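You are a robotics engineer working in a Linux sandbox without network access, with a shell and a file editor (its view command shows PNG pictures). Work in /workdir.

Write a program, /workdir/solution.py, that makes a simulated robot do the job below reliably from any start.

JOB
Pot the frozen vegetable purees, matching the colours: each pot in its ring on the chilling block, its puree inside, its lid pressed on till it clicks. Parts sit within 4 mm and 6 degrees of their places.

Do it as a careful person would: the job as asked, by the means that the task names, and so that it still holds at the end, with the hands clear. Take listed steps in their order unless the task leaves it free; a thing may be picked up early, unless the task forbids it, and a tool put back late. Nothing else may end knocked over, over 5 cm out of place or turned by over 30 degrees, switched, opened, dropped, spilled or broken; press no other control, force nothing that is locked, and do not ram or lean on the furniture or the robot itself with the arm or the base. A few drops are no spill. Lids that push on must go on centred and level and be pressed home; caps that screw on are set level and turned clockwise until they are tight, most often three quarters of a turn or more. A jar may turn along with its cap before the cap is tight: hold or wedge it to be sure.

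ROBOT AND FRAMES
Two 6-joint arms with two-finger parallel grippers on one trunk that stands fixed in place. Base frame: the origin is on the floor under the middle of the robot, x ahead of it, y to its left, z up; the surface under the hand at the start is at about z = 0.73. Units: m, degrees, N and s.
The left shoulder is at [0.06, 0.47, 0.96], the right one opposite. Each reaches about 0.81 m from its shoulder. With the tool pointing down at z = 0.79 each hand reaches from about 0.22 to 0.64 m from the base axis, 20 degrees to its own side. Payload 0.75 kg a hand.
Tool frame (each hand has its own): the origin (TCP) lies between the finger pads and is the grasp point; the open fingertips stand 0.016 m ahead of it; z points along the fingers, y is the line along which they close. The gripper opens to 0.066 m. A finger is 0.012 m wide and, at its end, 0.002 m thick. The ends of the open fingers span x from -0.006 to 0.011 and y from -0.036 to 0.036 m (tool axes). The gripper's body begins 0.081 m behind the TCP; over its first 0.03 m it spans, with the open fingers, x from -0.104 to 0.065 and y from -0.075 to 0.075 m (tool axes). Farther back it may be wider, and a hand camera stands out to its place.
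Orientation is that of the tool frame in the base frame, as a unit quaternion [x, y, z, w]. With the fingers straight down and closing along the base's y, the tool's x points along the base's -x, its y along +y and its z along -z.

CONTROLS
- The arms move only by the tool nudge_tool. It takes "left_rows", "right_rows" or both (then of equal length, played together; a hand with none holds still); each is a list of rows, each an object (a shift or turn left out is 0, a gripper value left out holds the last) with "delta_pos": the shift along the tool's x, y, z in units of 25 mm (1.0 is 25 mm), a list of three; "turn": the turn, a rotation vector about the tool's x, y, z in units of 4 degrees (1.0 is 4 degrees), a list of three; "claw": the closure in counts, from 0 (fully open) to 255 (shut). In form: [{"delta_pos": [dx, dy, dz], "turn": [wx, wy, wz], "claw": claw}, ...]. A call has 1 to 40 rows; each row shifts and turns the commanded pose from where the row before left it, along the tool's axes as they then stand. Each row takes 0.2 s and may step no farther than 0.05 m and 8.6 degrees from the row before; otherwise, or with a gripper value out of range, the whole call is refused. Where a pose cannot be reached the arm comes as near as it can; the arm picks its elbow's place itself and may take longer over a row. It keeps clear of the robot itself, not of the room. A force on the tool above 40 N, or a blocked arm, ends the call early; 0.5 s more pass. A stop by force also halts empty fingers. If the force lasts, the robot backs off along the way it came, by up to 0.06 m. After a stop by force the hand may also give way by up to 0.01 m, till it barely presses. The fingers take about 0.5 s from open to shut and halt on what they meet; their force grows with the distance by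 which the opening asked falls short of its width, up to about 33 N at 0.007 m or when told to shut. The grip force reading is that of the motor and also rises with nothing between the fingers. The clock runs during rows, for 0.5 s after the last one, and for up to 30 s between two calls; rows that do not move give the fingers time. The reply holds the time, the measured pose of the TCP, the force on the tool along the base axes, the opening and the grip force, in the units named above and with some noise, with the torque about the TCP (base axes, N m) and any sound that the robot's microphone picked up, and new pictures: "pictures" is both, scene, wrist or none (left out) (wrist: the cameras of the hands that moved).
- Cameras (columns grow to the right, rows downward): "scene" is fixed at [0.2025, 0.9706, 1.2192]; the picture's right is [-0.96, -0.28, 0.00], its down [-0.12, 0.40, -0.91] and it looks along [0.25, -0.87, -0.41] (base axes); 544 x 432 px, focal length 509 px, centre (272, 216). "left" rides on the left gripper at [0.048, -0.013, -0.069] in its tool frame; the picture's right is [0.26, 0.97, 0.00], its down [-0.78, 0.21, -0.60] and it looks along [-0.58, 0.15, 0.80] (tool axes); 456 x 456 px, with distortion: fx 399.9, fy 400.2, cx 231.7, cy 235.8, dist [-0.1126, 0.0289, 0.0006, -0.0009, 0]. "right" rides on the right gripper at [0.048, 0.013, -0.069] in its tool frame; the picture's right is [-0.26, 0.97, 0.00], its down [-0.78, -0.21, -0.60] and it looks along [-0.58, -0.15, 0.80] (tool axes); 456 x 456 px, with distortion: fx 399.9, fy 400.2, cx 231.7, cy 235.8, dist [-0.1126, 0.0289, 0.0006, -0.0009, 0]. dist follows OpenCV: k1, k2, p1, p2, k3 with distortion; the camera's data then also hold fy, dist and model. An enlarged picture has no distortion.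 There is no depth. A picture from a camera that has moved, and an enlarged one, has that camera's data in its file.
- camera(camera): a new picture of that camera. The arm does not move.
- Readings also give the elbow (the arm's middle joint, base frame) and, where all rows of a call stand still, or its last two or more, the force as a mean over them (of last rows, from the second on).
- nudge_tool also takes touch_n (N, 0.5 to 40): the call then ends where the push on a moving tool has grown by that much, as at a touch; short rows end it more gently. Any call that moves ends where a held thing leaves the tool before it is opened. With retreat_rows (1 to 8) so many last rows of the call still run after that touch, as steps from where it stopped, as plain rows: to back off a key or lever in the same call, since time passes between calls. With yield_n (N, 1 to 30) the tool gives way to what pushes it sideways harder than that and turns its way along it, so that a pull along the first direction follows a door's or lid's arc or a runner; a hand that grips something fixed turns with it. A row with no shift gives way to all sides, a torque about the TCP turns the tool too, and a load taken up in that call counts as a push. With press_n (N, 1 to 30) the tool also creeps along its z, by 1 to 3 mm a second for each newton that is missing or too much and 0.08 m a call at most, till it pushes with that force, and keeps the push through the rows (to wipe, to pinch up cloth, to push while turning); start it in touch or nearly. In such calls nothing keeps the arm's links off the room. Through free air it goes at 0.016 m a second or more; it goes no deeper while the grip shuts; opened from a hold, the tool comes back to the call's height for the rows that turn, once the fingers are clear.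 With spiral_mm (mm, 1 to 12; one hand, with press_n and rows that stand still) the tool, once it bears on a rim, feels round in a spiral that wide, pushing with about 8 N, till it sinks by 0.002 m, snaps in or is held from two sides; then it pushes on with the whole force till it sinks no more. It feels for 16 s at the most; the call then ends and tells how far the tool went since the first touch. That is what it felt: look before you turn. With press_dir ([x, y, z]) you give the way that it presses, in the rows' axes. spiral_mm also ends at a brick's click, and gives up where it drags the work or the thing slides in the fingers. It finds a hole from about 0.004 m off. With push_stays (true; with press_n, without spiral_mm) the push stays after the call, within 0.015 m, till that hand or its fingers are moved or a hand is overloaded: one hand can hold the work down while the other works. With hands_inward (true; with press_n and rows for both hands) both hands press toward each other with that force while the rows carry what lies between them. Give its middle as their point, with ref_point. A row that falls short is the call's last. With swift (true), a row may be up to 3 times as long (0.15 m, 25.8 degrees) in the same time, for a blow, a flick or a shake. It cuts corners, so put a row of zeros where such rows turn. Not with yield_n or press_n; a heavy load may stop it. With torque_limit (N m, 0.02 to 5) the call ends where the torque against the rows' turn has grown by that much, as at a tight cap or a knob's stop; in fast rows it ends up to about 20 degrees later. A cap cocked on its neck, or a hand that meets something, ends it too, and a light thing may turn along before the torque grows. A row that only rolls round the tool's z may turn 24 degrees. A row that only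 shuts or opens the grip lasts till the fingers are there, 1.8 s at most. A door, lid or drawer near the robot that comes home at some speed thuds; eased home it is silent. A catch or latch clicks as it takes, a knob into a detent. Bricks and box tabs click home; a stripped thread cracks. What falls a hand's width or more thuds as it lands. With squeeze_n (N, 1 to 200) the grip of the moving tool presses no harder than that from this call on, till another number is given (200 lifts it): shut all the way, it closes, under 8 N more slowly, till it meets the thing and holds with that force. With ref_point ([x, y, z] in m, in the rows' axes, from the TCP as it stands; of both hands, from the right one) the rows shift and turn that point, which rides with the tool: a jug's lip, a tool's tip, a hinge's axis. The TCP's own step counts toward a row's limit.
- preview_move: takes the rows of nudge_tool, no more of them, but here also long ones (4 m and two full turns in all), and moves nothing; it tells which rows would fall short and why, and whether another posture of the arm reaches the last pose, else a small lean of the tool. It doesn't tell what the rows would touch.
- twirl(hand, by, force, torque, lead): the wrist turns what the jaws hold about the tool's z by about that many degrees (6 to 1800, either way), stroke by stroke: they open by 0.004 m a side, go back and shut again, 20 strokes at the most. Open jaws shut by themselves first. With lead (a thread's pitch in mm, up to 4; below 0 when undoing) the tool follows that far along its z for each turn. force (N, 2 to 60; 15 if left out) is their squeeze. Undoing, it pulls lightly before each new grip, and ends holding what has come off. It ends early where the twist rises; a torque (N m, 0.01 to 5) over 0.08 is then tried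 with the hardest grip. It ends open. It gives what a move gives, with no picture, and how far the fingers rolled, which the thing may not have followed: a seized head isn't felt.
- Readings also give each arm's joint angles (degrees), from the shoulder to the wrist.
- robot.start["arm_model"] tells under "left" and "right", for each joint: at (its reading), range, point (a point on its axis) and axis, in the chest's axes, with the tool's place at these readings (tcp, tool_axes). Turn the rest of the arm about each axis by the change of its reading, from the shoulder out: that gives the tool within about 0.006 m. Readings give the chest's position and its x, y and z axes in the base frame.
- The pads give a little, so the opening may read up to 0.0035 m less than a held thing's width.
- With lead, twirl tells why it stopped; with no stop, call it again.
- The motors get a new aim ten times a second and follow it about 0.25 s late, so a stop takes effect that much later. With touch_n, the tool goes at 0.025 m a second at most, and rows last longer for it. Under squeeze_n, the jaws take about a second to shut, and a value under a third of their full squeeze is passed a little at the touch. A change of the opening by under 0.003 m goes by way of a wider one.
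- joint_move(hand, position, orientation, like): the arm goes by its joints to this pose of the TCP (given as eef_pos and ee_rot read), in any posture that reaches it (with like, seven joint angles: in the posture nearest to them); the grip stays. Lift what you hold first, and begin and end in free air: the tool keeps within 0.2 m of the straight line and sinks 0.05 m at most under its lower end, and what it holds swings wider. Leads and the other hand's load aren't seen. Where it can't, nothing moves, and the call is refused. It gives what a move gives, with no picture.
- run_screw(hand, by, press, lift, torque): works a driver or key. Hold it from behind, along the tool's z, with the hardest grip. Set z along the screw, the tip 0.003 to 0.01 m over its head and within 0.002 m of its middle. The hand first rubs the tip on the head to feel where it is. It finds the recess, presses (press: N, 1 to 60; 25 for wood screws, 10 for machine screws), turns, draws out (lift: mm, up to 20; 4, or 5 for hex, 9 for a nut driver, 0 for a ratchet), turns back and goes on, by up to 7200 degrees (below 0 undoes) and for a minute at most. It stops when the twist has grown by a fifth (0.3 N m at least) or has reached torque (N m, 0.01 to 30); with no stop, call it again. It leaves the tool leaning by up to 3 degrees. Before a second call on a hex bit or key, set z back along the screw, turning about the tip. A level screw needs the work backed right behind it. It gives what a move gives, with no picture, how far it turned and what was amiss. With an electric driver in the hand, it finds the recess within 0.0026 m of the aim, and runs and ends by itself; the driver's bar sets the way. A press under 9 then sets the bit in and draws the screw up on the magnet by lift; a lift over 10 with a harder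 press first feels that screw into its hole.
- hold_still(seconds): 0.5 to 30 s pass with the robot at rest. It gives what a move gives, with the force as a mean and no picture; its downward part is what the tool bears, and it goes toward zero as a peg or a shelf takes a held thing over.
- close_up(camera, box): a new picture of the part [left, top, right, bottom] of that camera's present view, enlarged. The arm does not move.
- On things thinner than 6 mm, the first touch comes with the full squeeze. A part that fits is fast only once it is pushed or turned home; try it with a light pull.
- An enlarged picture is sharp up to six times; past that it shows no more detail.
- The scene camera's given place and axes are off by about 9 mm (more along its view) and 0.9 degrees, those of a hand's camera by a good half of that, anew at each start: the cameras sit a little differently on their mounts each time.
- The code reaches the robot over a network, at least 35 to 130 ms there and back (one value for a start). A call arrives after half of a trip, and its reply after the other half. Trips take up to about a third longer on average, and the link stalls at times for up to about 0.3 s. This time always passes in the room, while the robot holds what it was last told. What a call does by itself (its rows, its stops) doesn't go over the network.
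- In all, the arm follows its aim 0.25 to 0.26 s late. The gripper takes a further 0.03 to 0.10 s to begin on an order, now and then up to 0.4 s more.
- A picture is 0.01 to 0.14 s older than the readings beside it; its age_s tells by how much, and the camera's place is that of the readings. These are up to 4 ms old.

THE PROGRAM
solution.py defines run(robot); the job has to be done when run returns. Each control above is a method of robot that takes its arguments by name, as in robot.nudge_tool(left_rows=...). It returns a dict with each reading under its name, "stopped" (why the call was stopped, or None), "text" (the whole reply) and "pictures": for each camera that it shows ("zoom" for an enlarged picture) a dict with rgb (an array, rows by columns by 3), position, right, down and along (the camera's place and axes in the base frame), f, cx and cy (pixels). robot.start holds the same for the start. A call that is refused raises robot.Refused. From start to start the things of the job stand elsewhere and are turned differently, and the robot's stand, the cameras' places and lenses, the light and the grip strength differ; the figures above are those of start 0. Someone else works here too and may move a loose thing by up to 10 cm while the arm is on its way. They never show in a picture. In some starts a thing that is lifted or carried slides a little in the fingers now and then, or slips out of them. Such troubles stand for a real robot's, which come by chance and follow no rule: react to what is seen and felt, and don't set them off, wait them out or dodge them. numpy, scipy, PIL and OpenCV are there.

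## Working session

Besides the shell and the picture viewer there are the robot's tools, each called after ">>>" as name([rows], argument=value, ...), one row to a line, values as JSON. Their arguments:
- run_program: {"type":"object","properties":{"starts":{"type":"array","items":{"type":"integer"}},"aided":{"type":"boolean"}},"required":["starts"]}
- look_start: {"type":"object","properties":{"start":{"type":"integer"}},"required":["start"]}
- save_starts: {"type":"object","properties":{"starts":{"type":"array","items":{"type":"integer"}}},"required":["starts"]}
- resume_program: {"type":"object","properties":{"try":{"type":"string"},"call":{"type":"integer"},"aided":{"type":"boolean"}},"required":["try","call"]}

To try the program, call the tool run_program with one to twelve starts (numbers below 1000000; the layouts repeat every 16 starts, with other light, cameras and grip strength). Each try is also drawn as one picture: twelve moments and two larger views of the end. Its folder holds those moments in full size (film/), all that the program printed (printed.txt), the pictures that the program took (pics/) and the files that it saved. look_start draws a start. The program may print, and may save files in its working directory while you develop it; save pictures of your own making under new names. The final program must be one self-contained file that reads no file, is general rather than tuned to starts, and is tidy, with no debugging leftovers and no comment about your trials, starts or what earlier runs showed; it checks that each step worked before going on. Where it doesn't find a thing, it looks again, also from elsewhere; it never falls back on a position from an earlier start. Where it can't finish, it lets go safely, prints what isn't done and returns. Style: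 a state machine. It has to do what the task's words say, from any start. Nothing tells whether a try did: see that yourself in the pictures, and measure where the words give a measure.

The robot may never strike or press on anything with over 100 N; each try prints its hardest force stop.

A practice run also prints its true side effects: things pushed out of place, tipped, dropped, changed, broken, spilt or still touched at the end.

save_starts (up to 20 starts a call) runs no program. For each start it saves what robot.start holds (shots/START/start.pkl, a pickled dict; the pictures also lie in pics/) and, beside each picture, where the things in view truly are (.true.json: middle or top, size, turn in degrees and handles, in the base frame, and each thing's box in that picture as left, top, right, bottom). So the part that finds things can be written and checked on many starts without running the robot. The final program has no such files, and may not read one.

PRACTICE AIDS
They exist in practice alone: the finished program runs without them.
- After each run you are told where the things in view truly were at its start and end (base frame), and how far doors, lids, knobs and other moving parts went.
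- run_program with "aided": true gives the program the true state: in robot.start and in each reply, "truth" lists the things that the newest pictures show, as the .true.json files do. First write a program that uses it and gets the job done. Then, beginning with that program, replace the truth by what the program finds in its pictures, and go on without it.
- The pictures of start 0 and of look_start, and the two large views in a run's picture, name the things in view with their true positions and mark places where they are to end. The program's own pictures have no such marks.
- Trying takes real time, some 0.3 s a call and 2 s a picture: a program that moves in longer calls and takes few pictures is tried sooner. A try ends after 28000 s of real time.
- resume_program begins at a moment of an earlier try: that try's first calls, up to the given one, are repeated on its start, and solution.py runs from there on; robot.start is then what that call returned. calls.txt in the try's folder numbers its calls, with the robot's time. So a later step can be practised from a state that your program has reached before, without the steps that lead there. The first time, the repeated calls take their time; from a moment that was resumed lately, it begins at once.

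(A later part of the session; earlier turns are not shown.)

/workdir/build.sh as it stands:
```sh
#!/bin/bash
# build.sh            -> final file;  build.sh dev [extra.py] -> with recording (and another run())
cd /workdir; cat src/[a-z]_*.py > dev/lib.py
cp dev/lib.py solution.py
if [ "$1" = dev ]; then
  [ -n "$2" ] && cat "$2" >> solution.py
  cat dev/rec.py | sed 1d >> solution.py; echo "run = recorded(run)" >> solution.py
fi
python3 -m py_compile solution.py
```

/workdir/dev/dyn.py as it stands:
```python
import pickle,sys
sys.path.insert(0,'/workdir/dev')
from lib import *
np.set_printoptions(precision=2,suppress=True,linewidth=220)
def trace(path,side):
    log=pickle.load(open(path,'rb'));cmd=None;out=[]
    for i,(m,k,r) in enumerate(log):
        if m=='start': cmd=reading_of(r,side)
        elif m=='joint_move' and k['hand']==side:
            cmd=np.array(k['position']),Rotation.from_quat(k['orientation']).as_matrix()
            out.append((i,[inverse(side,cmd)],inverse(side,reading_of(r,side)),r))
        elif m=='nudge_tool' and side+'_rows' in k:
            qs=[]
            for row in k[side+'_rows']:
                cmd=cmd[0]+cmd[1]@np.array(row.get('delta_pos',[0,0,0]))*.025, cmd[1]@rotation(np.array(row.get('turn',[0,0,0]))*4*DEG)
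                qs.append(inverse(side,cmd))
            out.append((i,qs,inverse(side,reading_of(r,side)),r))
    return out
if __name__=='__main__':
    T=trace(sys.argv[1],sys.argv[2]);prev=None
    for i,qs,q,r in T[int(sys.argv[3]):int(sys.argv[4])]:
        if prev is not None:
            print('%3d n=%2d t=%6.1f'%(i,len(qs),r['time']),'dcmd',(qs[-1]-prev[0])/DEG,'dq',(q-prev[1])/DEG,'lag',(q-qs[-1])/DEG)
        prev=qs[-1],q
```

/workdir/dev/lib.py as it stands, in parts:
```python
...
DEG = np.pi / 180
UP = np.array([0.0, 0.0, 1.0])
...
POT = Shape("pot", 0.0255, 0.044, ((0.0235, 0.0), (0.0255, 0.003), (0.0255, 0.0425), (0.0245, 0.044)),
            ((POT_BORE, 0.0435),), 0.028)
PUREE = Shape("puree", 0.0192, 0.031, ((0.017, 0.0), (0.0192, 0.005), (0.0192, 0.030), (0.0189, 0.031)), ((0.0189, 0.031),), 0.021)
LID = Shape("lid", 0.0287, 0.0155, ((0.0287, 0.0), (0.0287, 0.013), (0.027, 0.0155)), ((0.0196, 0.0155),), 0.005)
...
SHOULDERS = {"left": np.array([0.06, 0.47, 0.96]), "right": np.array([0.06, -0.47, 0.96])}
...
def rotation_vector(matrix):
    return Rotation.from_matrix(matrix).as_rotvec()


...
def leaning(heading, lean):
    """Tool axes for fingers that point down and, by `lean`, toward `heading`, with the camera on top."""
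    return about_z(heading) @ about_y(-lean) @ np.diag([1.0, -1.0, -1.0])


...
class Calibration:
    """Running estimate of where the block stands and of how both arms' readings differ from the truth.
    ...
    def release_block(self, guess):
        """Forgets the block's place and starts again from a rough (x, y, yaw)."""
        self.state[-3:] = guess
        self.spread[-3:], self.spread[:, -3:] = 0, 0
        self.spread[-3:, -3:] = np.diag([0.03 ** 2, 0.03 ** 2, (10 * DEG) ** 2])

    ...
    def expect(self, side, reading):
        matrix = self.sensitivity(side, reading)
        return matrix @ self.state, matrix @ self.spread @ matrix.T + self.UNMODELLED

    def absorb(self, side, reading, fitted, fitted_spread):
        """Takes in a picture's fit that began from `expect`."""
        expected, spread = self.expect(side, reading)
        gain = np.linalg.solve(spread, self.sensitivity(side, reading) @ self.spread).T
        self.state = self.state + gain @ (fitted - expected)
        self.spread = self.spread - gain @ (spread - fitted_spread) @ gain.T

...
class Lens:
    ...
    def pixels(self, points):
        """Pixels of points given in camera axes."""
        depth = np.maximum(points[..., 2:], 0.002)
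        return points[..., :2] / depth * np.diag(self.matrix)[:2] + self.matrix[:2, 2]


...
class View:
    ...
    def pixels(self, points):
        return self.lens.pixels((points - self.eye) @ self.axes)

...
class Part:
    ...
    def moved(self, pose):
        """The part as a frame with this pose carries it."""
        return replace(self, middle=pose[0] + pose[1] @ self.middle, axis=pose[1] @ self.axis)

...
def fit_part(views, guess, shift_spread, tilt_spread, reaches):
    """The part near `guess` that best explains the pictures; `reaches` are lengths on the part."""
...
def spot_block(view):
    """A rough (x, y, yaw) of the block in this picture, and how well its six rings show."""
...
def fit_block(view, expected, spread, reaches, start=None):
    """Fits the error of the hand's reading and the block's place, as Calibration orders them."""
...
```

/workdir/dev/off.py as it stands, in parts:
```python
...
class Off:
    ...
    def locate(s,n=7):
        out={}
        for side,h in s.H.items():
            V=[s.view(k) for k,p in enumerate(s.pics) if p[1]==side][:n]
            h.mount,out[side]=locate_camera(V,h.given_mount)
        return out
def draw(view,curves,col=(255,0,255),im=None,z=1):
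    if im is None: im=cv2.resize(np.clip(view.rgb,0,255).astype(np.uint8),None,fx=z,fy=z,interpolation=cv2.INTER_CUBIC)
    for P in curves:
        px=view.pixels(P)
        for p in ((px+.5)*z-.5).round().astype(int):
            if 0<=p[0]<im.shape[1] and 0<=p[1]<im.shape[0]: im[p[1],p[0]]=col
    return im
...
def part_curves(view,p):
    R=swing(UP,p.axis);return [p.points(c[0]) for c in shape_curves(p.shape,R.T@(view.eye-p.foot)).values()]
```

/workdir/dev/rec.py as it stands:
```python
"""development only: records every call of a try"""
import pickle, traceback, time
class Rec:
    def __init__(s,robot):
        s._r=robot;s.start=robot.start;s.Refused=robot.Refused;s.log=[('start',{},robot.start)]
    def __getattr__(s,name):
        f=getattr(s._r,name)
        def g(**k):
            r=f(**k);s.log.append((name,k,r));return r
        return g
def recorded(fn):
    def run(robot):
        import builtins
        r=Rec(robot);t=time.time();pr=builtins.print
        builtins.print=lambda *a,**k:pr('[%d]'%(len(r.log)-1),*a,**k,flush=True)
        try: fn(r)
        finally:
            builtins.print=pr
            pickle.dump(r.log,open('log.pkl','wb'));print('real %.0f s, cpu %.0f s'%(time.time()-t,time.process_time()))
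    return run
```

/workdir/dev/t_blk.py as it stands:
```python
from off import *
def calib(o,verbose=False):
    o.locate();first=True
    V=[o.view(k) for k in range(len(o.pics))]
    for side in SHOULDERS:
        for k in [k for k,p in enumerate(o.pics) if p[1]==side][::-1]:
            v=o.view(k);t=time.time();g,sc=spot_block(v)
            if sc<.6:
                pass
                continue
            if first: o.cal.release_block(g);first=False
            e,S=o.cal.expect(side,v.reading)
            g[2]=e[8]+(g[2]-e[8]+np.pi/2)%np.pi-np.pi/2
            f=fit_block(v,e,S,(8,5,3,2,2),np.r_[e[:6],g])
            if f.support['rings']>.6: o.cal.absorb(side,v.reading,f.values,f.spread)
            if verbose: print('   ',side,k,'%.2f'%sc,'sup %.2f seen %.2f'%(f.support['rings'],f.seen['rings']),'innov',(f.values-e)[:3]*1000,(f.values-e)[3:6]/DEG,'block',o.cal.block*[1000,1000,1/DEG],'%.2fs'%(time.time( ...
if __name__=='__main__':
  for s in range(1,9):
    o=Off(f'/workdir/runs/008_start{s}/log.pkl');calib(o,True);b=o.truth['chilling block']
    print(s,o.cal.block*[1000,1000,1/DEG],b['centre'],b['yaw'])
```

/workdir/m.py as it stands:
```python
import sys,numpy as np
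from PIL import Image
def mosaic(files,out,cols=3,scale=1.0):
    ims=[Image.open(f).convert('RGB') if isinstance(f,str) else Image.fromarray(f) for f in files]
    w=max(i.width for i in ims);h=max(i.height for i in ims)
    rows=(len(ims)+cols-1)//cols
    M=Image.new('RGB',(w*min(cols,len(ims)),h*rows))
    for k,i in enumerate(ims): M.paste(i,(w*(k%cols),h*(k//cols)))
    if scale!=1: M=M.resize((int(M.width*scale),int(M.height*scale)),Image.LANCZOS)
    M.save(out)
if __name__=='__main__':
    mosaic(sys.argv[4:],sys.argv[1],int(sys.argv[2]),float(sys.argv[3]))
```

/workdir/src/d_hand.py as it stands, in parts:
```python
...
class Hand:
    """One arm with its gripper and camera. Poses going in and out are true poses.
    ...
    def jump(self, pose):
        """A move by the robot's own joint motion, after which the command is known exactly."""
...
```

>>> run_program(starts=[8], aided=true)

```text
start 8: the program ran to its end; ended at 163 s after 125 calls; force stops 2, the hardest at 45 N; side effects: none; picture: runs/009_start8/film.png
truly, at the start (base frame, m): chilling block middle [0.448, -0.003, 0.74], turned 99.0 degrees; orange freezer pot middle [0.376, 0.389, 0.758], turned 96.0 degrees; frozen carrot puree middle [0.647, -0.374, 0.754], turned -7.0 degrees; green freezer pot middle [0.693, 0.361, 0.756], turned 158.0 degrees; frozen pea puree middle [0.45, -0.332, 0.754], turned 21.0 degrees; red freezer pot middle [0.421, 0.507, 0.752], turned -140.0 degrees; frozen tomato puree middle [0.319, 0.224, 0.745], turned -73.0 degrees; yellow freezer pot middle [0.775, 0.436, 0.752], turned -67.0 degrees; frozen pumpkin puree middle [0.601, 0.519, 0.745], turned 92.0 degrees; white freezer pot middle [0.523, 0.509, 0.752], turned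 -9.0 degrees; frozen potato puree middle [0.29, -0.154, 0.745], turned -156.0 degrees; purple freezer pot middle [0.518, 0.41, 0.761], turned 109.0 degrees; frozen beetroot puree middle [0.61, 0.287, 0.754], turned 29.0 degrees; orange pot lid middle [0.547, -0.354, 0.747], turned 81.0 degrees; green pot lid middle [0.612, -0.024, 0.738], turned 58.0 degrees; red pot lid middle [0.612, 0.111, 0.738], turned -107.0 degrees
truly, at the end (base frame, m): chilling block middle [0.449, -0.003, 0.74], turned 99.0 degrees; orange freezer pot middle [0.376, 0.389, 0.758], turned 96.0 degrees; frozen carrot puree middle [0.647, -0.374, 0.754], turned -7.0 degrees; green freezer pot middle [0.693, 0.361, 0.756], turned 158.0 degrees; frozen pea puree middle [0.45, -0.332, 0.754], turned 21.0 degrees; red freezer pot middle [0.395, 0.072, 0.758], turned 168.0 degrees; frozen tomato puree middle [0.319, 0.224, 0.745], turned -73.0 degrees; yellow freezer pot middle [0.775, 0.436, 0.752], turned -67.0 degrees; frozen pumpkin puree middle [0.601, 0.519, 0.745], turned 92.0 degrees; white freezer pot middle [0.523, 0.509, 0.752], turned -9.0 degrees; frozen potato puree middle [0.29, -0.154, 0.745], turned -156.0 degrees; purple freezer pot middle [0.518, 0.41, 0.761], turned 109.0 degrees; frozen beetroot puree middle [0.61, 0.287, 0.754], turned 29.0 degrees; orange pot lid middle [0.547, -0.354, 0.747], turned 81.0 degrees; green pot lid middle [0.612, -0.024, 0.738], turned 58.0 degrees; red pot lid middle [0.395, 0.072, 0.776], turned -119.0 degrees
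ing 0.057 23.7
[91]  held lifted [ 0.01  0.01 -0.14] [ 0.12 -0.76  0.04] q 0.85 seen 0.81 opening 0.057 24.1
[98]  held shown [-0.37 -0.12 -0.07] [1.09 0.47 0.65] q 0.82 seen 0.82 opening 0.057 23.5
[100]  held over [-0.    0.05  0.08] [-2.98 -1.96 -1.83] q 0.77 seen 0.82 opening 0.057 23.8
[100] block sup 0.95 seen 0.38 [-0.19  0.16  0.01] [-0.    0.04 -0.02] [-0.01  0.07 -0.  ]
[102]  held near [-0.17  0.09  0.27] [1.77 1.3  1.09] q 0.90 seen 0.82 opening 0.057 24.3
[102] block sup 0.97 seen 0.26 [ 0.08 -0.02  0.07] [-0.02 -0.01  0.01] [0.11 0.08 0.  ]
[103]  down 0.03 [-1.82  1.36 -2.73] [-1.4, 1.1, 1.8] None 
[104]  down 0.02 [ 2.43 -3.28  3.21] [-2.8, 5.3, 2.2] None 
[105]  down 0.012 [ 1.45 -0.11  0.9 ] [1.4, -1.6, 2.8] None 
[106]  down 0.005 [ 1.34 -0.08  1.53] [1.4, -0.6, 1.4] None 
[107]  down 0 [-1.06 -0.02  0.72] [0.3, 0.4, 2.2] None 
[108]  down -0.005 [ 1.68 -1.44  3.3 ] [-2.3, 3.8, 3.1] None 
[109]  held down [ 0.09 -0.07 -0.21] [0.79 0.29 0.47] q 0.95 seen 0.82 opening 0.057 24.0
[110] 
[111]  held released [-0.87 -0.66 -0.3 ] [ 1.07 -0.24  0.6 ] q 0.92 seen 1.00 opening 0.0659 0.0
[113] block sup 0.93 seen 0.41 [-0.1  -0.36  0.01] [ 0.    0.03 -0.04] [ 0.01 -0.07 -0.01]
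[113]  seek [ 0.82  0.01 -0.93] q 0.91 tilt 0.3
[115]  press 0.01 [-0.39 -1.2  -0.08] [0.7, -1.0, 2.7] None  
[116]  press 0 [ 0.21 -0.23 -0.94] [0.5, 1.3, 1.7] None  
[117]  press -0.01 [ 1.6  -1.78  7.43] [-2.1, 4.0, 12.6] None  , 1.0]]
heard: snap
[118]  press -0.02 [ 3.85 -3.65 16.88] [-8.4, 9.2, 20.6] None  , 1.0]]
[119]  press -0.035 [ 7.15 -8.29 31.66] [-11.9, 16.0, 33.0] None  , 1.0]]
[120]  press -0.05 [  9.58 -13.61  48.13] [-0.5, 0.0, -0.1] stopped in row 7 (left hand): the force on the tool passed its limit at 45 N (the readings are from after the stop); the commanded pose is now the measured one  so far: 1, the hardest at 45 N
stopped in row 7 (left hand): the force on the tool passed its limit at 45 N (the readings are from after the stop); the commanded pose is now the measured one
[121]  press -0.07 [ 12.63 -16.72  68.26] [-1.7, 0.9, 4.8] stopped in row 8 (left hand): the force on the tool passed its limit at 43 N (the readings are from after the stop); the commanded pose is now the measured one  
stops so far: 2, the hardest at 45 N
stopped in row 8 (left hand): the force on the tool passed its limit at 43 N (the readings are from after the stop); the commanded pose is now the measured one
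[123]  seek [-0.1   1.23 -0.56] q 0.93 tilt 0.7
real 135 s, cpu 5 s
```

```bash
cd /workdir; cut -c1-170 runs/009_start8/printed.txt | grep -v '^$' | head -78; ls runs/009_start8/pics/*zoom*.png; python3 m.py v/a.png 4 0.6 runs/009_start8/pics/*zoom*.png; python3 -c "
import pickle;l=pickle.load(open('runs/009_start8/log.pkl','rb'));print(l[117][2].keys(),l[117][2].get('heard'))"
```

```text
[9] block sup 0.93 seen 1.00 [ 0.92  5.23 -2.15] [ 3.35 -1.01 -0.8 ] [ 6.51 24.41 -0.25]
[11] block sup 0.92 seen 0.84 [ 1.06  0.23 -0.74] [ 0.22 -0.09  0.32] [0.52 0.43 0.37]
[13] block sup 0.93 seen 0.56 [ 0.58 -0.19 -0.63] [ 0.22 -0.06  0.63] [ 0.46 -0.15  0.63]
[15] block sup 0.95 seen 0.66 [ 0.02 -0.17 -0.02] [ 0.1  -0.11 -0.41] [ 0.5  -0.59 -0.27]
[17]  seek [-5.18  5.63  0.79] q 0.97 tilt 0.0
[19]  seek [1.01 0.83 0.62] q 1.00 tilt 0.0
[20]  e [ 2.49 -2.6   1.46] [-3.0, -0.5, 1.6] None
[21]  e [-1.36 -0.67 -0.21] [-0.4, 0.5, 0.4] None
[22]  held open [ 0.69  0.17 -0.22] [ 3.43 -2.24  1.96] q 0.66 seen 0.93 opening 0.0659 0.2
[23] , 0.0, 0.6]
left_mean force: [0.06, 0.7, 1.49]
left_wrist_torque: [-0.03, 0.03, -0.1]
left_opening: 0.0485
left_grasp_force: 24.2
left_joint angles: [0.7, 18.6, 0.0, 140.7, -114.9, 12.6, -37.0]
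left_elbow: [0.2118, 0.468, 1.2251]
 
[24]  held shut [ 0.77 -0.62  0.03] [-1.52  3.   -0.69] q 0.70 seen 0.78 opening 0.0485 24.2
[26]  held lifted [ 0.22 -0.07  0.1 ] [0.15 0.52 0.11] q 0.60 seen 0.78 opening 0.0485 24.1
[33]  held shown [-0.4  -0.06  0.1 ] [ 0.13 -0.05  0.07] q 0.58 seen 0.78 opening 0.0485 24.6
[35]  held over [-0.18  0.03 -0.19] [ 0.07 -1.12 -0.03] q 0.71 seen 0.78 opening 0.0485 23.9
[35] block sup 0.94 seen 0.32 [-0.61  0.58 -0.03] [ 0.03  0.04 -0.14] [-0.31  0.41 -0.12]
[37]  held near [0.07 0.02 0.04] [0.03 0.34 0.04] q 0.70 seen 0.78 opening 0.0485 23.8
[37] block sup 0.93 seen 0.20 [-0.42  0.28 -0.08] [0.04 0.02 0.01] [-0.24  0.07 -0.01]
[38]  down 0.03 [-0.18 -1.37  0.65] [-2.1, 4.5, 2.9] None 
[39]  down 0.02 [-0.65 -0.69 -0.4 ] [0.0, 0.2, 2.4] None 
[40]  down 0.012 [ 0.25  0.86 -0.52] [0.0, -0.6, 2.3] None 
[41]  down 0.005 [ 1.53 -0.51  0.4 ] [-1.4, 5.4, 2.6] None 
[42]  down 0 [ 0.99 -0.78  2.12] [0.0, 1.5, 6.0] None 
[43]  down -0.005 [ 1.77 -1.22  6.7 ] [-3.0, 4.2, 14.1] None , 1.0]]
[44]  held down [-0.19  0.34  0.4 ] [-1.08 -0.46 -0.64] q 0.46 seen 0.78 opening 0.0485 23.7
[45] 
[46]  held released [ 4.67 -2.6  -3.65] [8.77 6.3  5.24] q 0.32 seen 0.94 opening 0.0654 0.0
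[48] block sup 0.95 seen 0.26 [0.28 0.11 0.07] [ 0.07 -0.05  0.15] [ 0.06 -0.17  0.04]
[48]  seek [-0.45 -0.93  0.88] q 0.94 tilt 0.2
[50]  seek [-4.85  3.22 -0.99] q 0.98 tilt 0.0
[52]  seek [ 0.44 -0.06  0.62] q 0.92 tilt 0.1
[53]  e [-1.2  -2.07 10.63] [0.7, 0.1, 1.3] None
[54]  e [-3.65  1.66 38.34] [0.6, 0.1, 1.3] None
[55]  held open [ 1.46 -0.48  0.39] [2.14 1.88 1.16] q 0.92 seen 1.00 opening 0.0654 0.1
[56] [0.1, 0.0, 1.2]
left_mean force: [0.55, 0.16, 1.26]
left_wrist_torque: [0.03, -0.03, 0.05]
left_opening: 0.0
left_grasp_force: 19.1
left_joint angles: [51.5, 10.9, 0.0, 141.9, -83.3, 11.0, -68.8]
left_elbow: [0.1321, 0.38, 1.243]
 
[57]  held shut [ 0.91  1.11 -1.96] [-2.31 -4.25 -1.35] q 0.96 seen 0.58 opening 0.0 19.1
[59]  held lifted [-1.69 -0.52  1.57] [0.21 0.4  0.12] q 0.21 seen 0.56 opening 0.0 19.0
[66]  held shown [-0.51 -0.15  2.58] [ 1.33 -0.32  0.79] q 0.12 seen 0.57 opening 0.0 19.0
[68]  held over [ 0.27  0.31 -1.71] [-1.42  0.96 -0.83] q 0.31 seen 0.56 opening 0.0 19.3
[68] block sup 0.92 seen 0.64 [ 0.   -0.05  0.09] [ 0.03  0.03 -0.08] [ 0.08 -0.02 -0.02]
[70]  held near [-0.26 -1.23  0.67] [-0.37 -0.55 -0.21] q 0.56 seen 0.56 opening 0.0 19.2
[70] block sup 0.95 seen 0.40 [-0.15  0.11  0.08] [ 0.05  0.01 -0.01] [-0.06  0.02 -0.01]
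[71]  down 0.03 [ 0.74 -0.67 -0.03] [0.8, -1.1, 3.3] None 
[72]  down 0.02 [ 0.36  0.18 -0.05] [0.9, -0.3, 1.4] None 
[73]  down 0.012 [0.56 0.79 0.32] [-0.1, -0.5, 2.8] None 
[74]  down 0.005 [ 0.94 -0.19  0.74] [0.3, 0.1, 2.3] None 
[75]  down 0 [0.59 0.32 0.27] [1.7, -1.0, 2.6] None 
[76]  held down [-7.82 -1.1  12.34] [ 2.54 -1.08  1.52] q 0.85 seen 0.55 opening 0.0 18.8
[77] 
[78]  held released [ 1.75 -0.17  1.74] [-1.47  1.71 -0.83] q 1.00 seen 1.00 opening 0.0658 0.0
[80] block sup 0.92 seen 0.50 [-0.06 -0.05 -0.05] [-0.01  0.01 -0.08] [ 0.03  0.03 -0.02]
[80]  seek [0.4  1.71 8.28] q 1.00 tilt 0.0
[82]  seek [-3.6   5.24  0.22] q 0.76 tilt 0.0
[84]  seek [-0.47  0.23  0.33] q 0.93 tilt 0.4
[85]  e [ 0.78  0.94 -0.65] [-6.7, 5.2, 2.8] None
[86]  e [ 0.93 -0.77  1.41] [-4.5, 3.3, 2.2] None
[87]  held open [1.79 0.55 0.22] [1.7  0.75 0.99] q 0.94 seen 0.97 opening 0.0658 0.1
[88]  1.0, 1.7]
left_mean force: [-4.79, 3.95, 2.47]
left_wrist_torque: [0.06, 0.06, 0.05]
left_opening: 0.057
left_grasp_force: 23.7
left_joint angles: [36.3, 58.9, 0.0, 59.2, -17.5, 33.1, -141.8]
left_elbow: [0.2919, 0.3001, 1.0642]
 
runs/009_start8/pics/035_zoom.png
runs/009_start8/pics/037_zoom.png
runs/009_start8/pics/075_zoom.png
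runs/009_start8/pics/077_zoom.png
runs/009_start8/pics/113_zoom.png
runs/009_start8/pics/115_zoom.png
runs/009_start8/pics/149_zoom.png
dict_keys(['stopped', 'text', 'time', 'left_eef_pos', 'left_ee_rot', 'left_force', 'left_wrist_torque', 'left_opening', 'left_grasp_force', 'left_joint angles', 'left_elbow', 'right_eef_pos', 'right_ee_rot', 'right_force', 'right_wrist_torque', 'right_opening', 'right_grasp_force', 'right_joint angles', 'right_elbow', "left joints allow a turn about the tool's z of", 'chest position', 'chest axes', 'heard', 'truth', 'pictures']) snap
```

View /workdir/v/a.png

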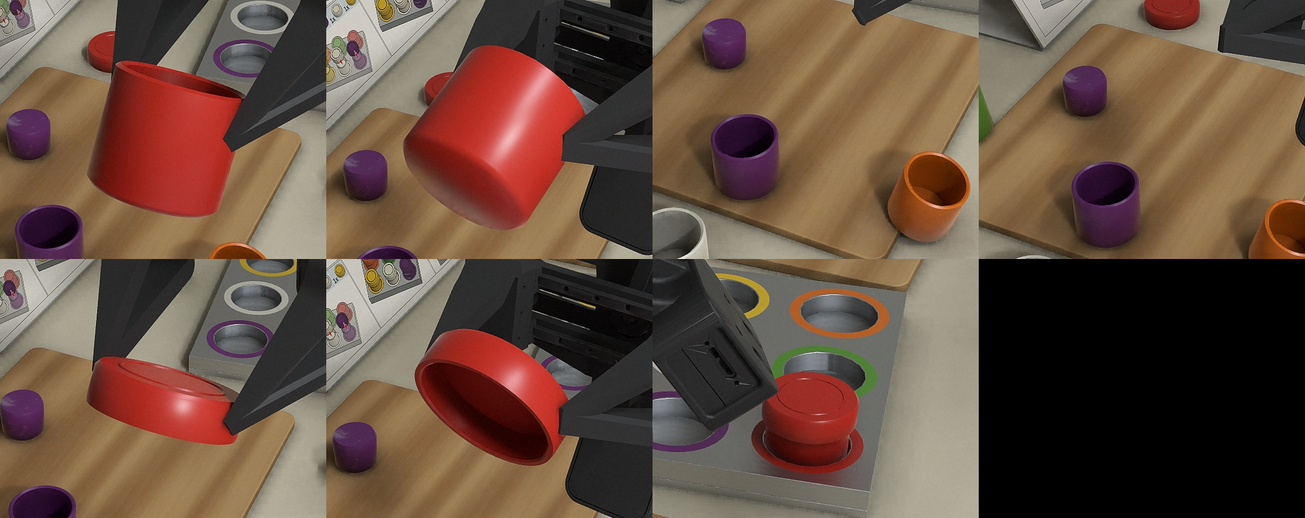

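```bash
cd /workdir; python3 - <<'E'
import pickle;l=pickle.load(open('runs/009_start8/log.pkl','rb'))
for i in (20,21,49,51,53,54):
    r=l[i][2];print(i,len(l[i][1].get('left_rows',[])),r['time'],r['left_eef_pos'],r['left_joint angles'],r['stopped'],[k for k in r if 'left' not in k and 'right' not in k],r['text'].split('chest axes')[1][50:])
E
python3 dev/dyn.py runs/009_start8/log.pkl left 0 100 | grep -E '^ ?(49|51|53|54|58) '; python3 m.py v/a.png 2 1.3 runs/009_start8/pics/{035,037,113,115}_zoom.png
```

```text
20 4 32.6 [0.4104, 0.5021, 0.8009] [0.7, 12.0, 0.0, 140.2, -86.2, 10.5, -66.4] None ['stopped', 'text', 'time', 'chest position', 'chest axes', 'truth', 'pictures'] 0]]
21 6 34.4 [0.4038, 0.5051, 0.7683] [0.7, 18.6, 0.0, 140.7, -114.1, 12.4, -37.4] None ['stopped', 'text', 'time', 'chest position', 'chest axes', 'truth', 'pictures'] 0]]
49 11 67.2 [0.311, 0.2225, 0.8758] [50.9, -2.5, 0.0, 138.1, -36.0, 19.2, -118.3] None ['stopped', 'text', 'time', 'chest position', 'chest axes', 'truth', 'pictures'] 0]]
51 7 69.7 [0.303, 0.2257, 0.8068] [51.4, 9.9, 0.0, 141.8, -85.0, 10.8, -67.2] None ['stopped', 'text', 'time', 'chest position', 'chest axes', 'truth', 'pictures'] 0]]
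53 4 70.7 [0.3028, 0.2252, 0.8028] [51.5, 10.8, 0.0, 141.8, -90.1, 10.9, -62.2] None ['stopped', 'text', 'time', 'chest position', 'chest axes', 'truth', 'pictures'] 0]]
54 7 71.7 [0.3006, 0.2284, 0.8008] [51.5, 10.8, 0.0, 141.8, -83.9, 11.0, -68.5] None ['stopped', 'text', 'time', 'chest position', 'chest axes', 'truth', 'pictures'] 0]]
 49 n=11 t=  67.2 dcmd [ -2.34 -27.62  35.45  46.49  -3.35 -45.58] dq [ -1.74 -28.5   34.32  44.81  -3.12 -43.8 ] lag [ 0.38  0.87  0.01 -1.24  0.01  1.33]
 51 n= 7 t=  69.7 dcmd [ -0.49  13.01   3.86  49.16  -8.2  -51.23] dq [ -0.5   12.35   3.74  49.02  -8.44 -51.25] lag [ 0.37  0.21 -0.11 -1.38 -0.23  1.31]
 53 n= 4 t=  70.7 dcmd [  0.02   3.26   0.08  14.23   0.69 -14.62] dq [-0.19  0.92  0.04  5.19  0.14 -5.16] lag [  0.17  -2.13  -0.15 -10.42  -0.78  10.76]
 54 n= 7 t=  71.7 dcmd [  0.5    8.32  -1.37  23.58   2.76 -24.39] dq [ 0.05  0.01 -0.01 -6.55  0.07  6.64] lag [ -0.28 -10.44   1.21 -40.55  -3.47  41.8 ]
 58 n= 7 t=  75.3 dcmd [  0.17 -21.57  -1.38 -77.03   1.16  79.85] dq [  0.14 -18.13  -4.17 -55.38  12.48  58.24] lag [ -0.36  -6.93  -1.62 -20.28   7.93  21.16]
```

View /workdir/v/a.png

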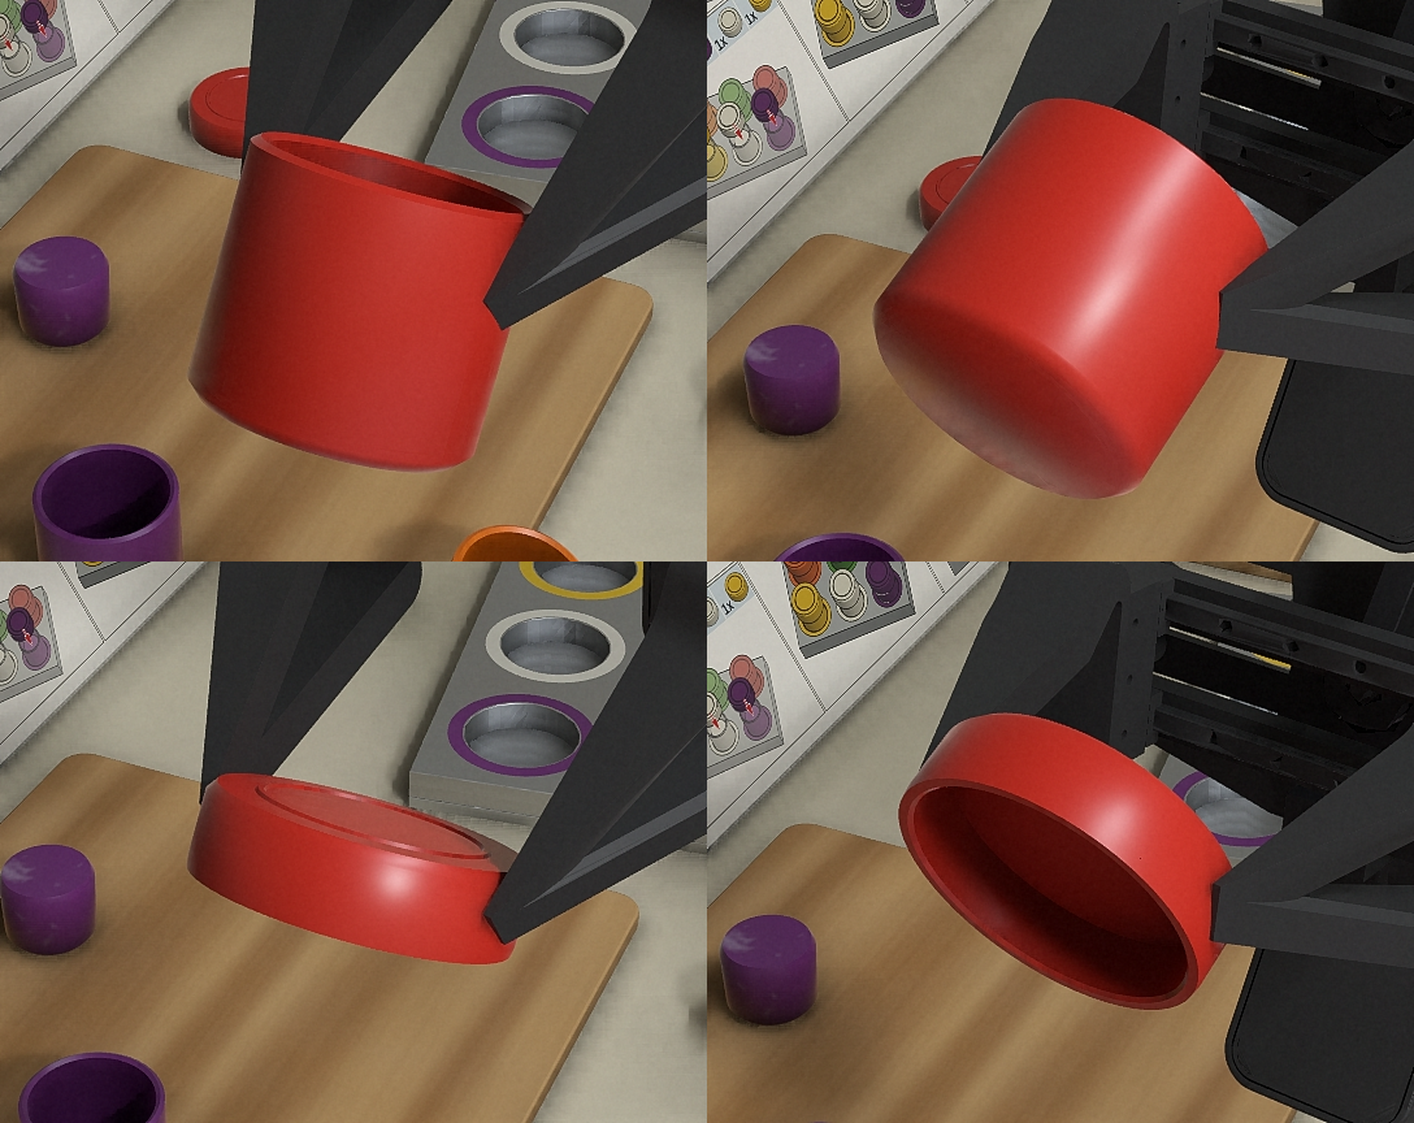

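```bash
cd /workdir; cat > dev/x_prev.py <<'E'

np.set_printoptions(precision=3,suppress=True,linewidth=200)
def run(robot):
    cal=Calibration();H={s:Hand(robot,s,cal) for s in SHOULDERS};h=H['left']
    def at(h,d,az,z,dl=20,lean=34):
        a=az*DEG*h.outward
        return SHOULDERS[h.side]*[1,1,0]+[d*np.cos(a),d*np.sin(a),z],leaning(a+dl*DEG*h.outward,lean*DEG)
    for g in H.values(): g.jump(at(g,.34,18,1.06))
    def preview(poses):
        c=h.command;rows=[]
        for P in poses:
            rows.append({'delta_pos':(c[1].T@(P[0]-c[0])/.025).tolist(),'turn':(rotation_vector(c[1].T@P[1])/(4*DEG)).tolist()});c=P
        return robot.preview_move(left_rows=rows)
    n=0
    for y,head,lean,z in ((.225,-25,30,.76),(.225,-25,15,.76),(.225,-25,15,.80),(.225,-25,15,.84),(.225,-25,15,.88),(.225,-25,15,.92),(.225,-70,30,.76),(.225,-90,20,.76),(.45,20,15,.76),(.55,30,15,.76),(.05,-30,20,.76),(-.05,-45,20,.76),(.05,-90,30,.76)):
        R=leaning(head*DEG,lean*DEG);xs=np.arange(.42,.15,-.0075)
        r=preview([(np.array([.42,y,.95]),R)]+[(np.array([x,y,z]),R) for x in xs])
        if n==0: print({k:v for k,v in r.items()})
        n+=1
        print(y,head,lean,z,r['text'][:330].replace('\n',' | '))
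    print(preview([at(h,.5,0,.9)]));print(preview([at(h,.9,0,.9)]))
E
./build.sh dev dev/x_prev.py
```

```text
(no output)
```

>>> run_program(starts=[8], aided=true)

```text
start 8: the program ran to its end; ended at 7 s after 17 calls; force stops 0; side effects: none; picture: runs/010_start8/film.png
truly, at the start (base frame, m): chilling block middle [0.448, -0.003, 0.74], turned 99.0 degrees; orange freezer pot middle [0.376, 0.389, 0.758], turned 96.0 degrees; frozen carrot puree middle [0.647, -0.374, 0.754], turned -7.0 degrees; green freezer pot middle [0.693, 0.361, 0.756], turned 158.0 degrees; frozen pea puree middle [0.45, -0.332, 0.754], turned 21.0 degrees; red freezer pot middle [0.421, 0.507, 0.752], turned -140.0 degrees; frozen tomato puree middle [0.319, 0.224, 0.745], turned -73.0 degrees; yellow freezer pot middle [0.775, 0.436, 0.752], turned -67.0 degrees; frozen pumpkin puree middle [0.601, 0.519, 0.745], turned 92.0 degrees; white freezer pot middle [0.523, 0.509, 0.752], turned -9.0 degrees; frozen potato puree middle [0.29, -0.154, 0.745], turned -156.0 degrees; purple freezer pot middle [0.518, 0.41, 0.761], turned 109.0 degrees; frozen beetroot puree middle [0.61, 0.287, 0.754], turned 29.0 degrees; orange pot lid middle [0.547, -0.354, 0.747], turned 81.0 degrees; green pot lid middle [0.612, -0.024, 0.738], turned 58.0 degrees; red pot lid middle [0.612, 0.111, 0.738], turned -107.0 degrees
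truly, at the end (base frame, m): chilling block middle [0.448, -0.003, 0.74], turned 99.0 degrees; orange freezer pot middle [0.376, 0.389, 0.758], turned 96.0 degrees; frozen carrot puree middle [0.647, -0.374, 0.754], turned -7.0 degrees; green freezer pot middle [0.693, 0.361, 0.756], turned 158.0 degrees; frozen pea puree middle [0.45, -0.332, 0.754], turned 21.0 degrees; red freezer pot middle [0.421, 0.507, 0.752], turned -140.0 degrees; frozen tomato puree middle [0.319, 0.224, 0.745], turned -73.0 degrees; yellow freezer pot middle [0.775, 0.436, 0.752], turned -67.0 degrees; frozen pumpkin puree middle [0.601, 0.519, 0.745], turned 92.0 degrees; white freezer pot middle [0.523, 0.509, 0.752], turned -9.0 degrees; frozen potato puree middle [0.29, -0.154, 0.745], turned -156.0 degrees; purple freezer pot middle [0.518, 0.41, 0.761], turned 109.0 degrees; frozen beetroot puree middle [0.61, 0.287, 0.754], turned 29.0 degrees; orange pot lid middle [0.547, -0.354, 0.747], turned 81.0 degrees; red pot lid middle [0.612, 0.111, 0.738], turned -107.0 degrees; yellow pot lid middle [0.602, -0.501, 0.738], turned 39.0 degrees
 0.23 m and 7.0 degrees; no clear posture reaches the last pose from here)', 'truth': [{'name': 'chilling block', 'centre': [0.448, -0.003, 0.74], 'size': [0.25, 0.17, 0.02], 'yaw': 99.0, 'tilt': 0, 'foot_top_z': [0.73, 0.75]}, {'name': 'orange freezer pot', 'centre': [0.376, 0.389, 0.758], 'size': [0.051, 0.051, 0.044], 'yaw': 96.0, 'tilt': 17, 'foot_top_z': [0.728, 0.787]}, {'name': 'frozen carrot puree', 'centre': [0.647, -0.374, 0.754], 'size': [0.039, 0.039, 0.031], 'yaw': -7.0, 'tilt': 0, 'foot_top_z': [0.739, 0.77]}, {'name': 'green freezer pot', 'centre': [0.693, 0.361, 0.756], 'size': [0.051, 0.051, 0.044], 'yaw': 158.0, 'tilt': 12, 'foot_top_z':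 [0.728, 0.785]}, {'name': 'frozen pea puree', 'centre': [0.45, -0.332, 0.754], 'size': [0.039, 0.039, 0.031], 'yaw': 21.0, 'tilt': 0, 'foot_top_z': [0.739, 0.77]}, {'name': 'red freezer pot', 'centre': [0.421, 0.507, 0.752], 'size': [0.051, 0.051, 0.044], 'yaw': -140.0, 'tilt': 0, 'foot_top_z': [0.73, 0.774]}, {'name': 'frozen tomato puree', 'centre': [0.319, 0.224, 0.745], 'size': [0.039, 0.039, 0.031], 'yaw': -73.0, 'tilt': 0, 'foot_top_z': [0.73, 0.761]}, {'name': 'yellow freezer pot', 'centre': [0.775, 0.436, 0.752], 'size': [0.051, 0.051, 0.044], 'yaw': -67.0, 'tilt': 0, 'foot_top_z': [0.73, 0.774]}, {'name': 'frozen pumpkin puree', 'centre': [0.601, 0.519, 0.745], 'size': [0.039, 0.039, 0.031], 'yaw': 92.0, 'tilt': 0, 'foot_top_z': [0.73, 0.761]}, {'name': 'white freezer pot', 'centre': [0.523, 0.509, 0.752], 'size': [0.051, 0.051, 0.044], 'yaw': -9.0, 'tilt': 0, 'foot_top_z': [0.73, 0.774]}, {'name': 'frozen potato puree', 'centre': [0.29, -0.154, 0.745], 'size': [0.039, 0.039, 0.031], 'yaw': -156.0, 'tilt': 0, 'foot_top_z': [0.73, 0.761]}, {'name': 'purple freezer pot', 'centre': [0.518, 0.41, 0.761], 'size': [0.051, 0.051, 0.044], 'yaw': 109.0, 'tilt': 0, 'foot_top_z': [0.739, 0.783]}, {'name': 'frozen beetroot puree', 'centre': [0.61, 0.287, 0.754], 'size': [0.039, 0.039, 0.031], 'yaw': 29.0, 'tilt': 0, 'foot_top_z': [0.739, 0.77]}, {'name': 'orange pot lid', 'centre': [0.547, -0.354, 0.747], 'size': [0.058, 0.057, 0.016], 'yaw': 81.0, 'tilt': 0, 'foot_top_z': [0.739, 0.754]}, {'name': 'green pot lid', 'centre': [0.612, -0.024, 0.738], 'size': [0.058, 0.057, 0.016], 'yaw': 58.0, 'tilt': 0, 'foot_top_z': [0.73, 0.745]}, {'name': 'red pot lid', 'centre': [0.612, 0.111, 0.738], 'size': [0.058, 0.057, 0.016], 'yaw': -107.0, 'tilt': 0, 'foot_top_z': [0.73, 0.745]}],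 'pictures': {}}
real 7 s, cpu 1 s
```

```bash
cd /workdir; python3 - <<'E'
import pickle,re;l=pickle.load(open('runs/010_start8/log.pkl','rb'))
for i in (3,16,17): r=l[i][2];print(i,{k:(str(v)[:700]) for k,v in r.items() if k not in('truth','text')}, r['text'][:200])
for i in range(3,16): print(i,l[i][2]['text'][:230].replace('\n','|'))
E
```

```text
3 {'stopped': 'None', 'left hand would fall short': "row 15, 16, 17, 18, 19, 20, 21, 22, 23, 24, 25, 26, 27, 28, 29, 30, 31, 32, 33, 34, 35, 36, 37, 38 (row 15: the arm would meet the robot's body; short by 0.006 m and 0.0 degrees; no clear posture reaches the last pose from here)", 'pictures': '{}'} left hand would fall short: row 15, 16, 17, 18, 19, 20, 21, 22, 23, 24, 25, 26, 27, 28, 29, 30, 31, 32, 33, 34, 35, 36, 37, 38 (row 15: the arm would meet the robot's body; short by 0.006 m and 0.0 de
16 {'stopped': 'None', 'every row is in reach': '', 'pictures': '{}'} every row is in reach
17 {'stopped': 'None', 'left hand would fall short': 'row 1 (row 1: the arm is stretched; short by 0.23 m and 7.0 degrees; no clear posture reaches the last pose from here)', 'pictures': '{}'} left hand would fall short: row 1 (row 1: the arm is stretched; short by 0.23 m and 7.0 degrees; no clear posture reaches the last pose from here)
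3 left hand would fall short: row 15, 16, 17, 18, 19, 20, 21, 22, 23, 24, 25, 26, 27, 28, 29, 30, 31, 32, 33, 34, 35, 36, 37, 38 (row 15: the arm would meet the robot's body; short by 0.006 m and 0.0 degrees; no clear posture reache
4 left hand would fall short: row 18, 19, 20, 21, 22, 23, 24, 25, 26, 27, 28, 29, 30, 31, 32, 33, 34, 35, 36, 37, 38 (row 18: the arm would meet the robot's body; short by 0.005 m and 0.0 degrees; no clear posture reaches the last p
5 left hand would fall short: row 28, 29, 30, 31, 32, 33, 34, 35, 36, 37, 38 (row 28: the arm would meet the robot's body; short by 0.009 m and 0.0 degrees; no clear posture reaches the last pose from here)
6 left hand would fall short: row 32, 33, 34, 35, 36, 37, 38 (row 32: the arm would meet the robot's body; short by 0.005 m and 0.0 degrees; no clear posture reaches the last pose from here)
7 every row is in reach
8 every row is in reach
9 left hand would fall short: row 1, 2, 3, 4, 5, 6, 7, 8, 9, 10, 11, 12, 13, 14, 15, 16, 17, 18, 19, 20, 23, 24, 25, 26, 27, 28, 29, 30, 31, 32, 33, 34, 35, 36, 37, 38 (row 1: joint 6 at its end (1 is at the shoulder); short by 0.22
10 left hand would fall short: row 1, 2, 3, 4, 5, 6, 7, 8, 9, 10, 11, 12, 13, 14, 15, 16, 17, 18, 19, 20, 21, 22, 23, 24, 25, 26, 27, 28, 29, 30, 31, 32, 33, 34, 35, 36, 37, 38 (row 1: joint 6 at its end (1 is at the shoulder); short
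11 left hand would fall short: row 18, 19, 20, 21, 22, 23, 24, 25, 26, 27, 28, 29, 30, 31, 32, 33, 34, 35, 36, 37, 38 (row 18: the arm would meet the robot's body; short by 0.008 m and 0.0 degrees; no clear posture reaches the last p
12 left hand would fall short: row 19, 20, 21, 22, 23, 24, 25, 26, 27, 28, 29, 30, 31, 32, 33, 34, 35, 36, 37, 38 (row 19: the arm would meet the robot's body; short by 0.009 m and 0.0 degrees; no clear posture reaches the last pose 
13 left hand would fall short: row 17, 18, 19, 20, 21, 22, 23, 24, 25, 26, 27, 28, 29, 30, 31, 32, 33, 34, 35, 36, 37, 38 (row 17: the arm would meet the robot's body; short by 0.007 m and 0.0 degrees; no clear posture reaches the la
14 left hand would fall short: row 20, 21, 22, 23, 24, 25, 26, 27, 28, 29, 30, 31, 32, 33, 34, 35, 36, 37, 38 (row 20: the arm would meet the robot's body; short by 0.011 m and 0.0 degrees; no clear posture reaches the last pose from
15 left hand would fall short: row 1, 2, 3, 4, 5, 6, 7, 8, 9, 10, 11, 12, 13, 14, 15, 16, 17, 18, 19, 20, 21, 22, 23, 24, 25, 26, 27, 28, 29, 30, 31, 32, 33, 34, 35, 36, 37, 38 (row 1: joint 6 at its end (1 is at the shoulder); short
```

```bash
cd /workdir; ./build.sh; cd dev; cat > t_hand.py <<'E'
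from t_blk import *
def load9():
    o=Off('/workdir/runs/009_start8/log.pkl');o8=Off('/workdir/runs/008_start8/log.pkl');o8.locate();o.H['left'].mount=o8.H['left'].mount
    for n,c in enumerate((9,11,13,15)):
        v=o.at(c)
        if n==0: o.cal.release_block(spot_block(v)[0])
        e,S=o.cal.expect('left',v.reading);f=fit_block(v,e,S,(12,8,5,3,2,2));o.cal.absorb('left',v.reading,f.values,f.spread)
    return o
def crop(v,p,z=2,half=300):
    c=(v.pixels(p.middle)*z).astype(int);im=draw(v,part_curves(v,p),z=z,col=(0,255,255));im=np.pad(im,((half,half),(half,half),(0,0)));return im[c[1]:c[1]+2*half,c[0]:c[0]+2*half]
if __name__=='__main__':
  o=load9();ims=[]
  for c,sh,foot in ((19,POT,[.416,.513,.73]),(26,POT,None),(37,POT,None),(52,PUREE,[.314,.227,.73]),(84,LID,[.608,.116,.73]),(91,LID,None)):
    v=o.at(c)
    if foot is None:
        R=leaning(0,30*DEG);p=Part(sh,np.array([-.001,0,.014])+R.T@UP*(sh.height/2-sh.grip_height),R.T@UP).moved(v.pose)
    else: p=Part(sh,np.array(foot)+UP*sh.height/2)
    s=fit_part([v],p,.004,2*DEG,(.003,.002,.0015,.001,.001,.0005));print(c,s.quality,s.fit.support,s.part.tilt/DEG,(s.part.middle-p.middle)*1000)
    ims.append(crop(v,s.part))
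  mosaic(ims,'/workdir/v/a.png',3,.9)
E
python3 t_hand.py
```

```text
19 1.0 {'outline': np.float64(1.0), 'marks': np.float64(1.0)} 0.17056462597481248 [0.86 0.53 1.4 ]
26 0.3952380952380953 {'outline': np.float64(0.30158730158730157), 'marks': np.float64(0.5357142857142857)} 9.01180102302264 [1.55 3.91 5.33]
37 0.47603686635944703 {'outline': np.float64(0.4838709677419355), 'marks': np.float64(0.4642857142857143)} 8.399749004909333 [4.57 1.02 4.52]
52 0.9583333333333333 {'outline': np.float64(0.9583333333333334), 'marks': np.float64(0.9583333333333334)} 1.7967978372461033 [ 2.92 -0.53 -0.1 ]
84 0.925 {'outline': np.float64(0.9861111111111112), 'marks': np.float64(0.8333333333333334)} 1.8937385908629811 [0.38 0.36 0.62]
91 0.8575329566854991 {'outline': np.float64(0.864406779661017), 'marks': np.float64(0.8472222222222222)} 1.7651597951701592 [ 0.4   0.05 -0.54]
```

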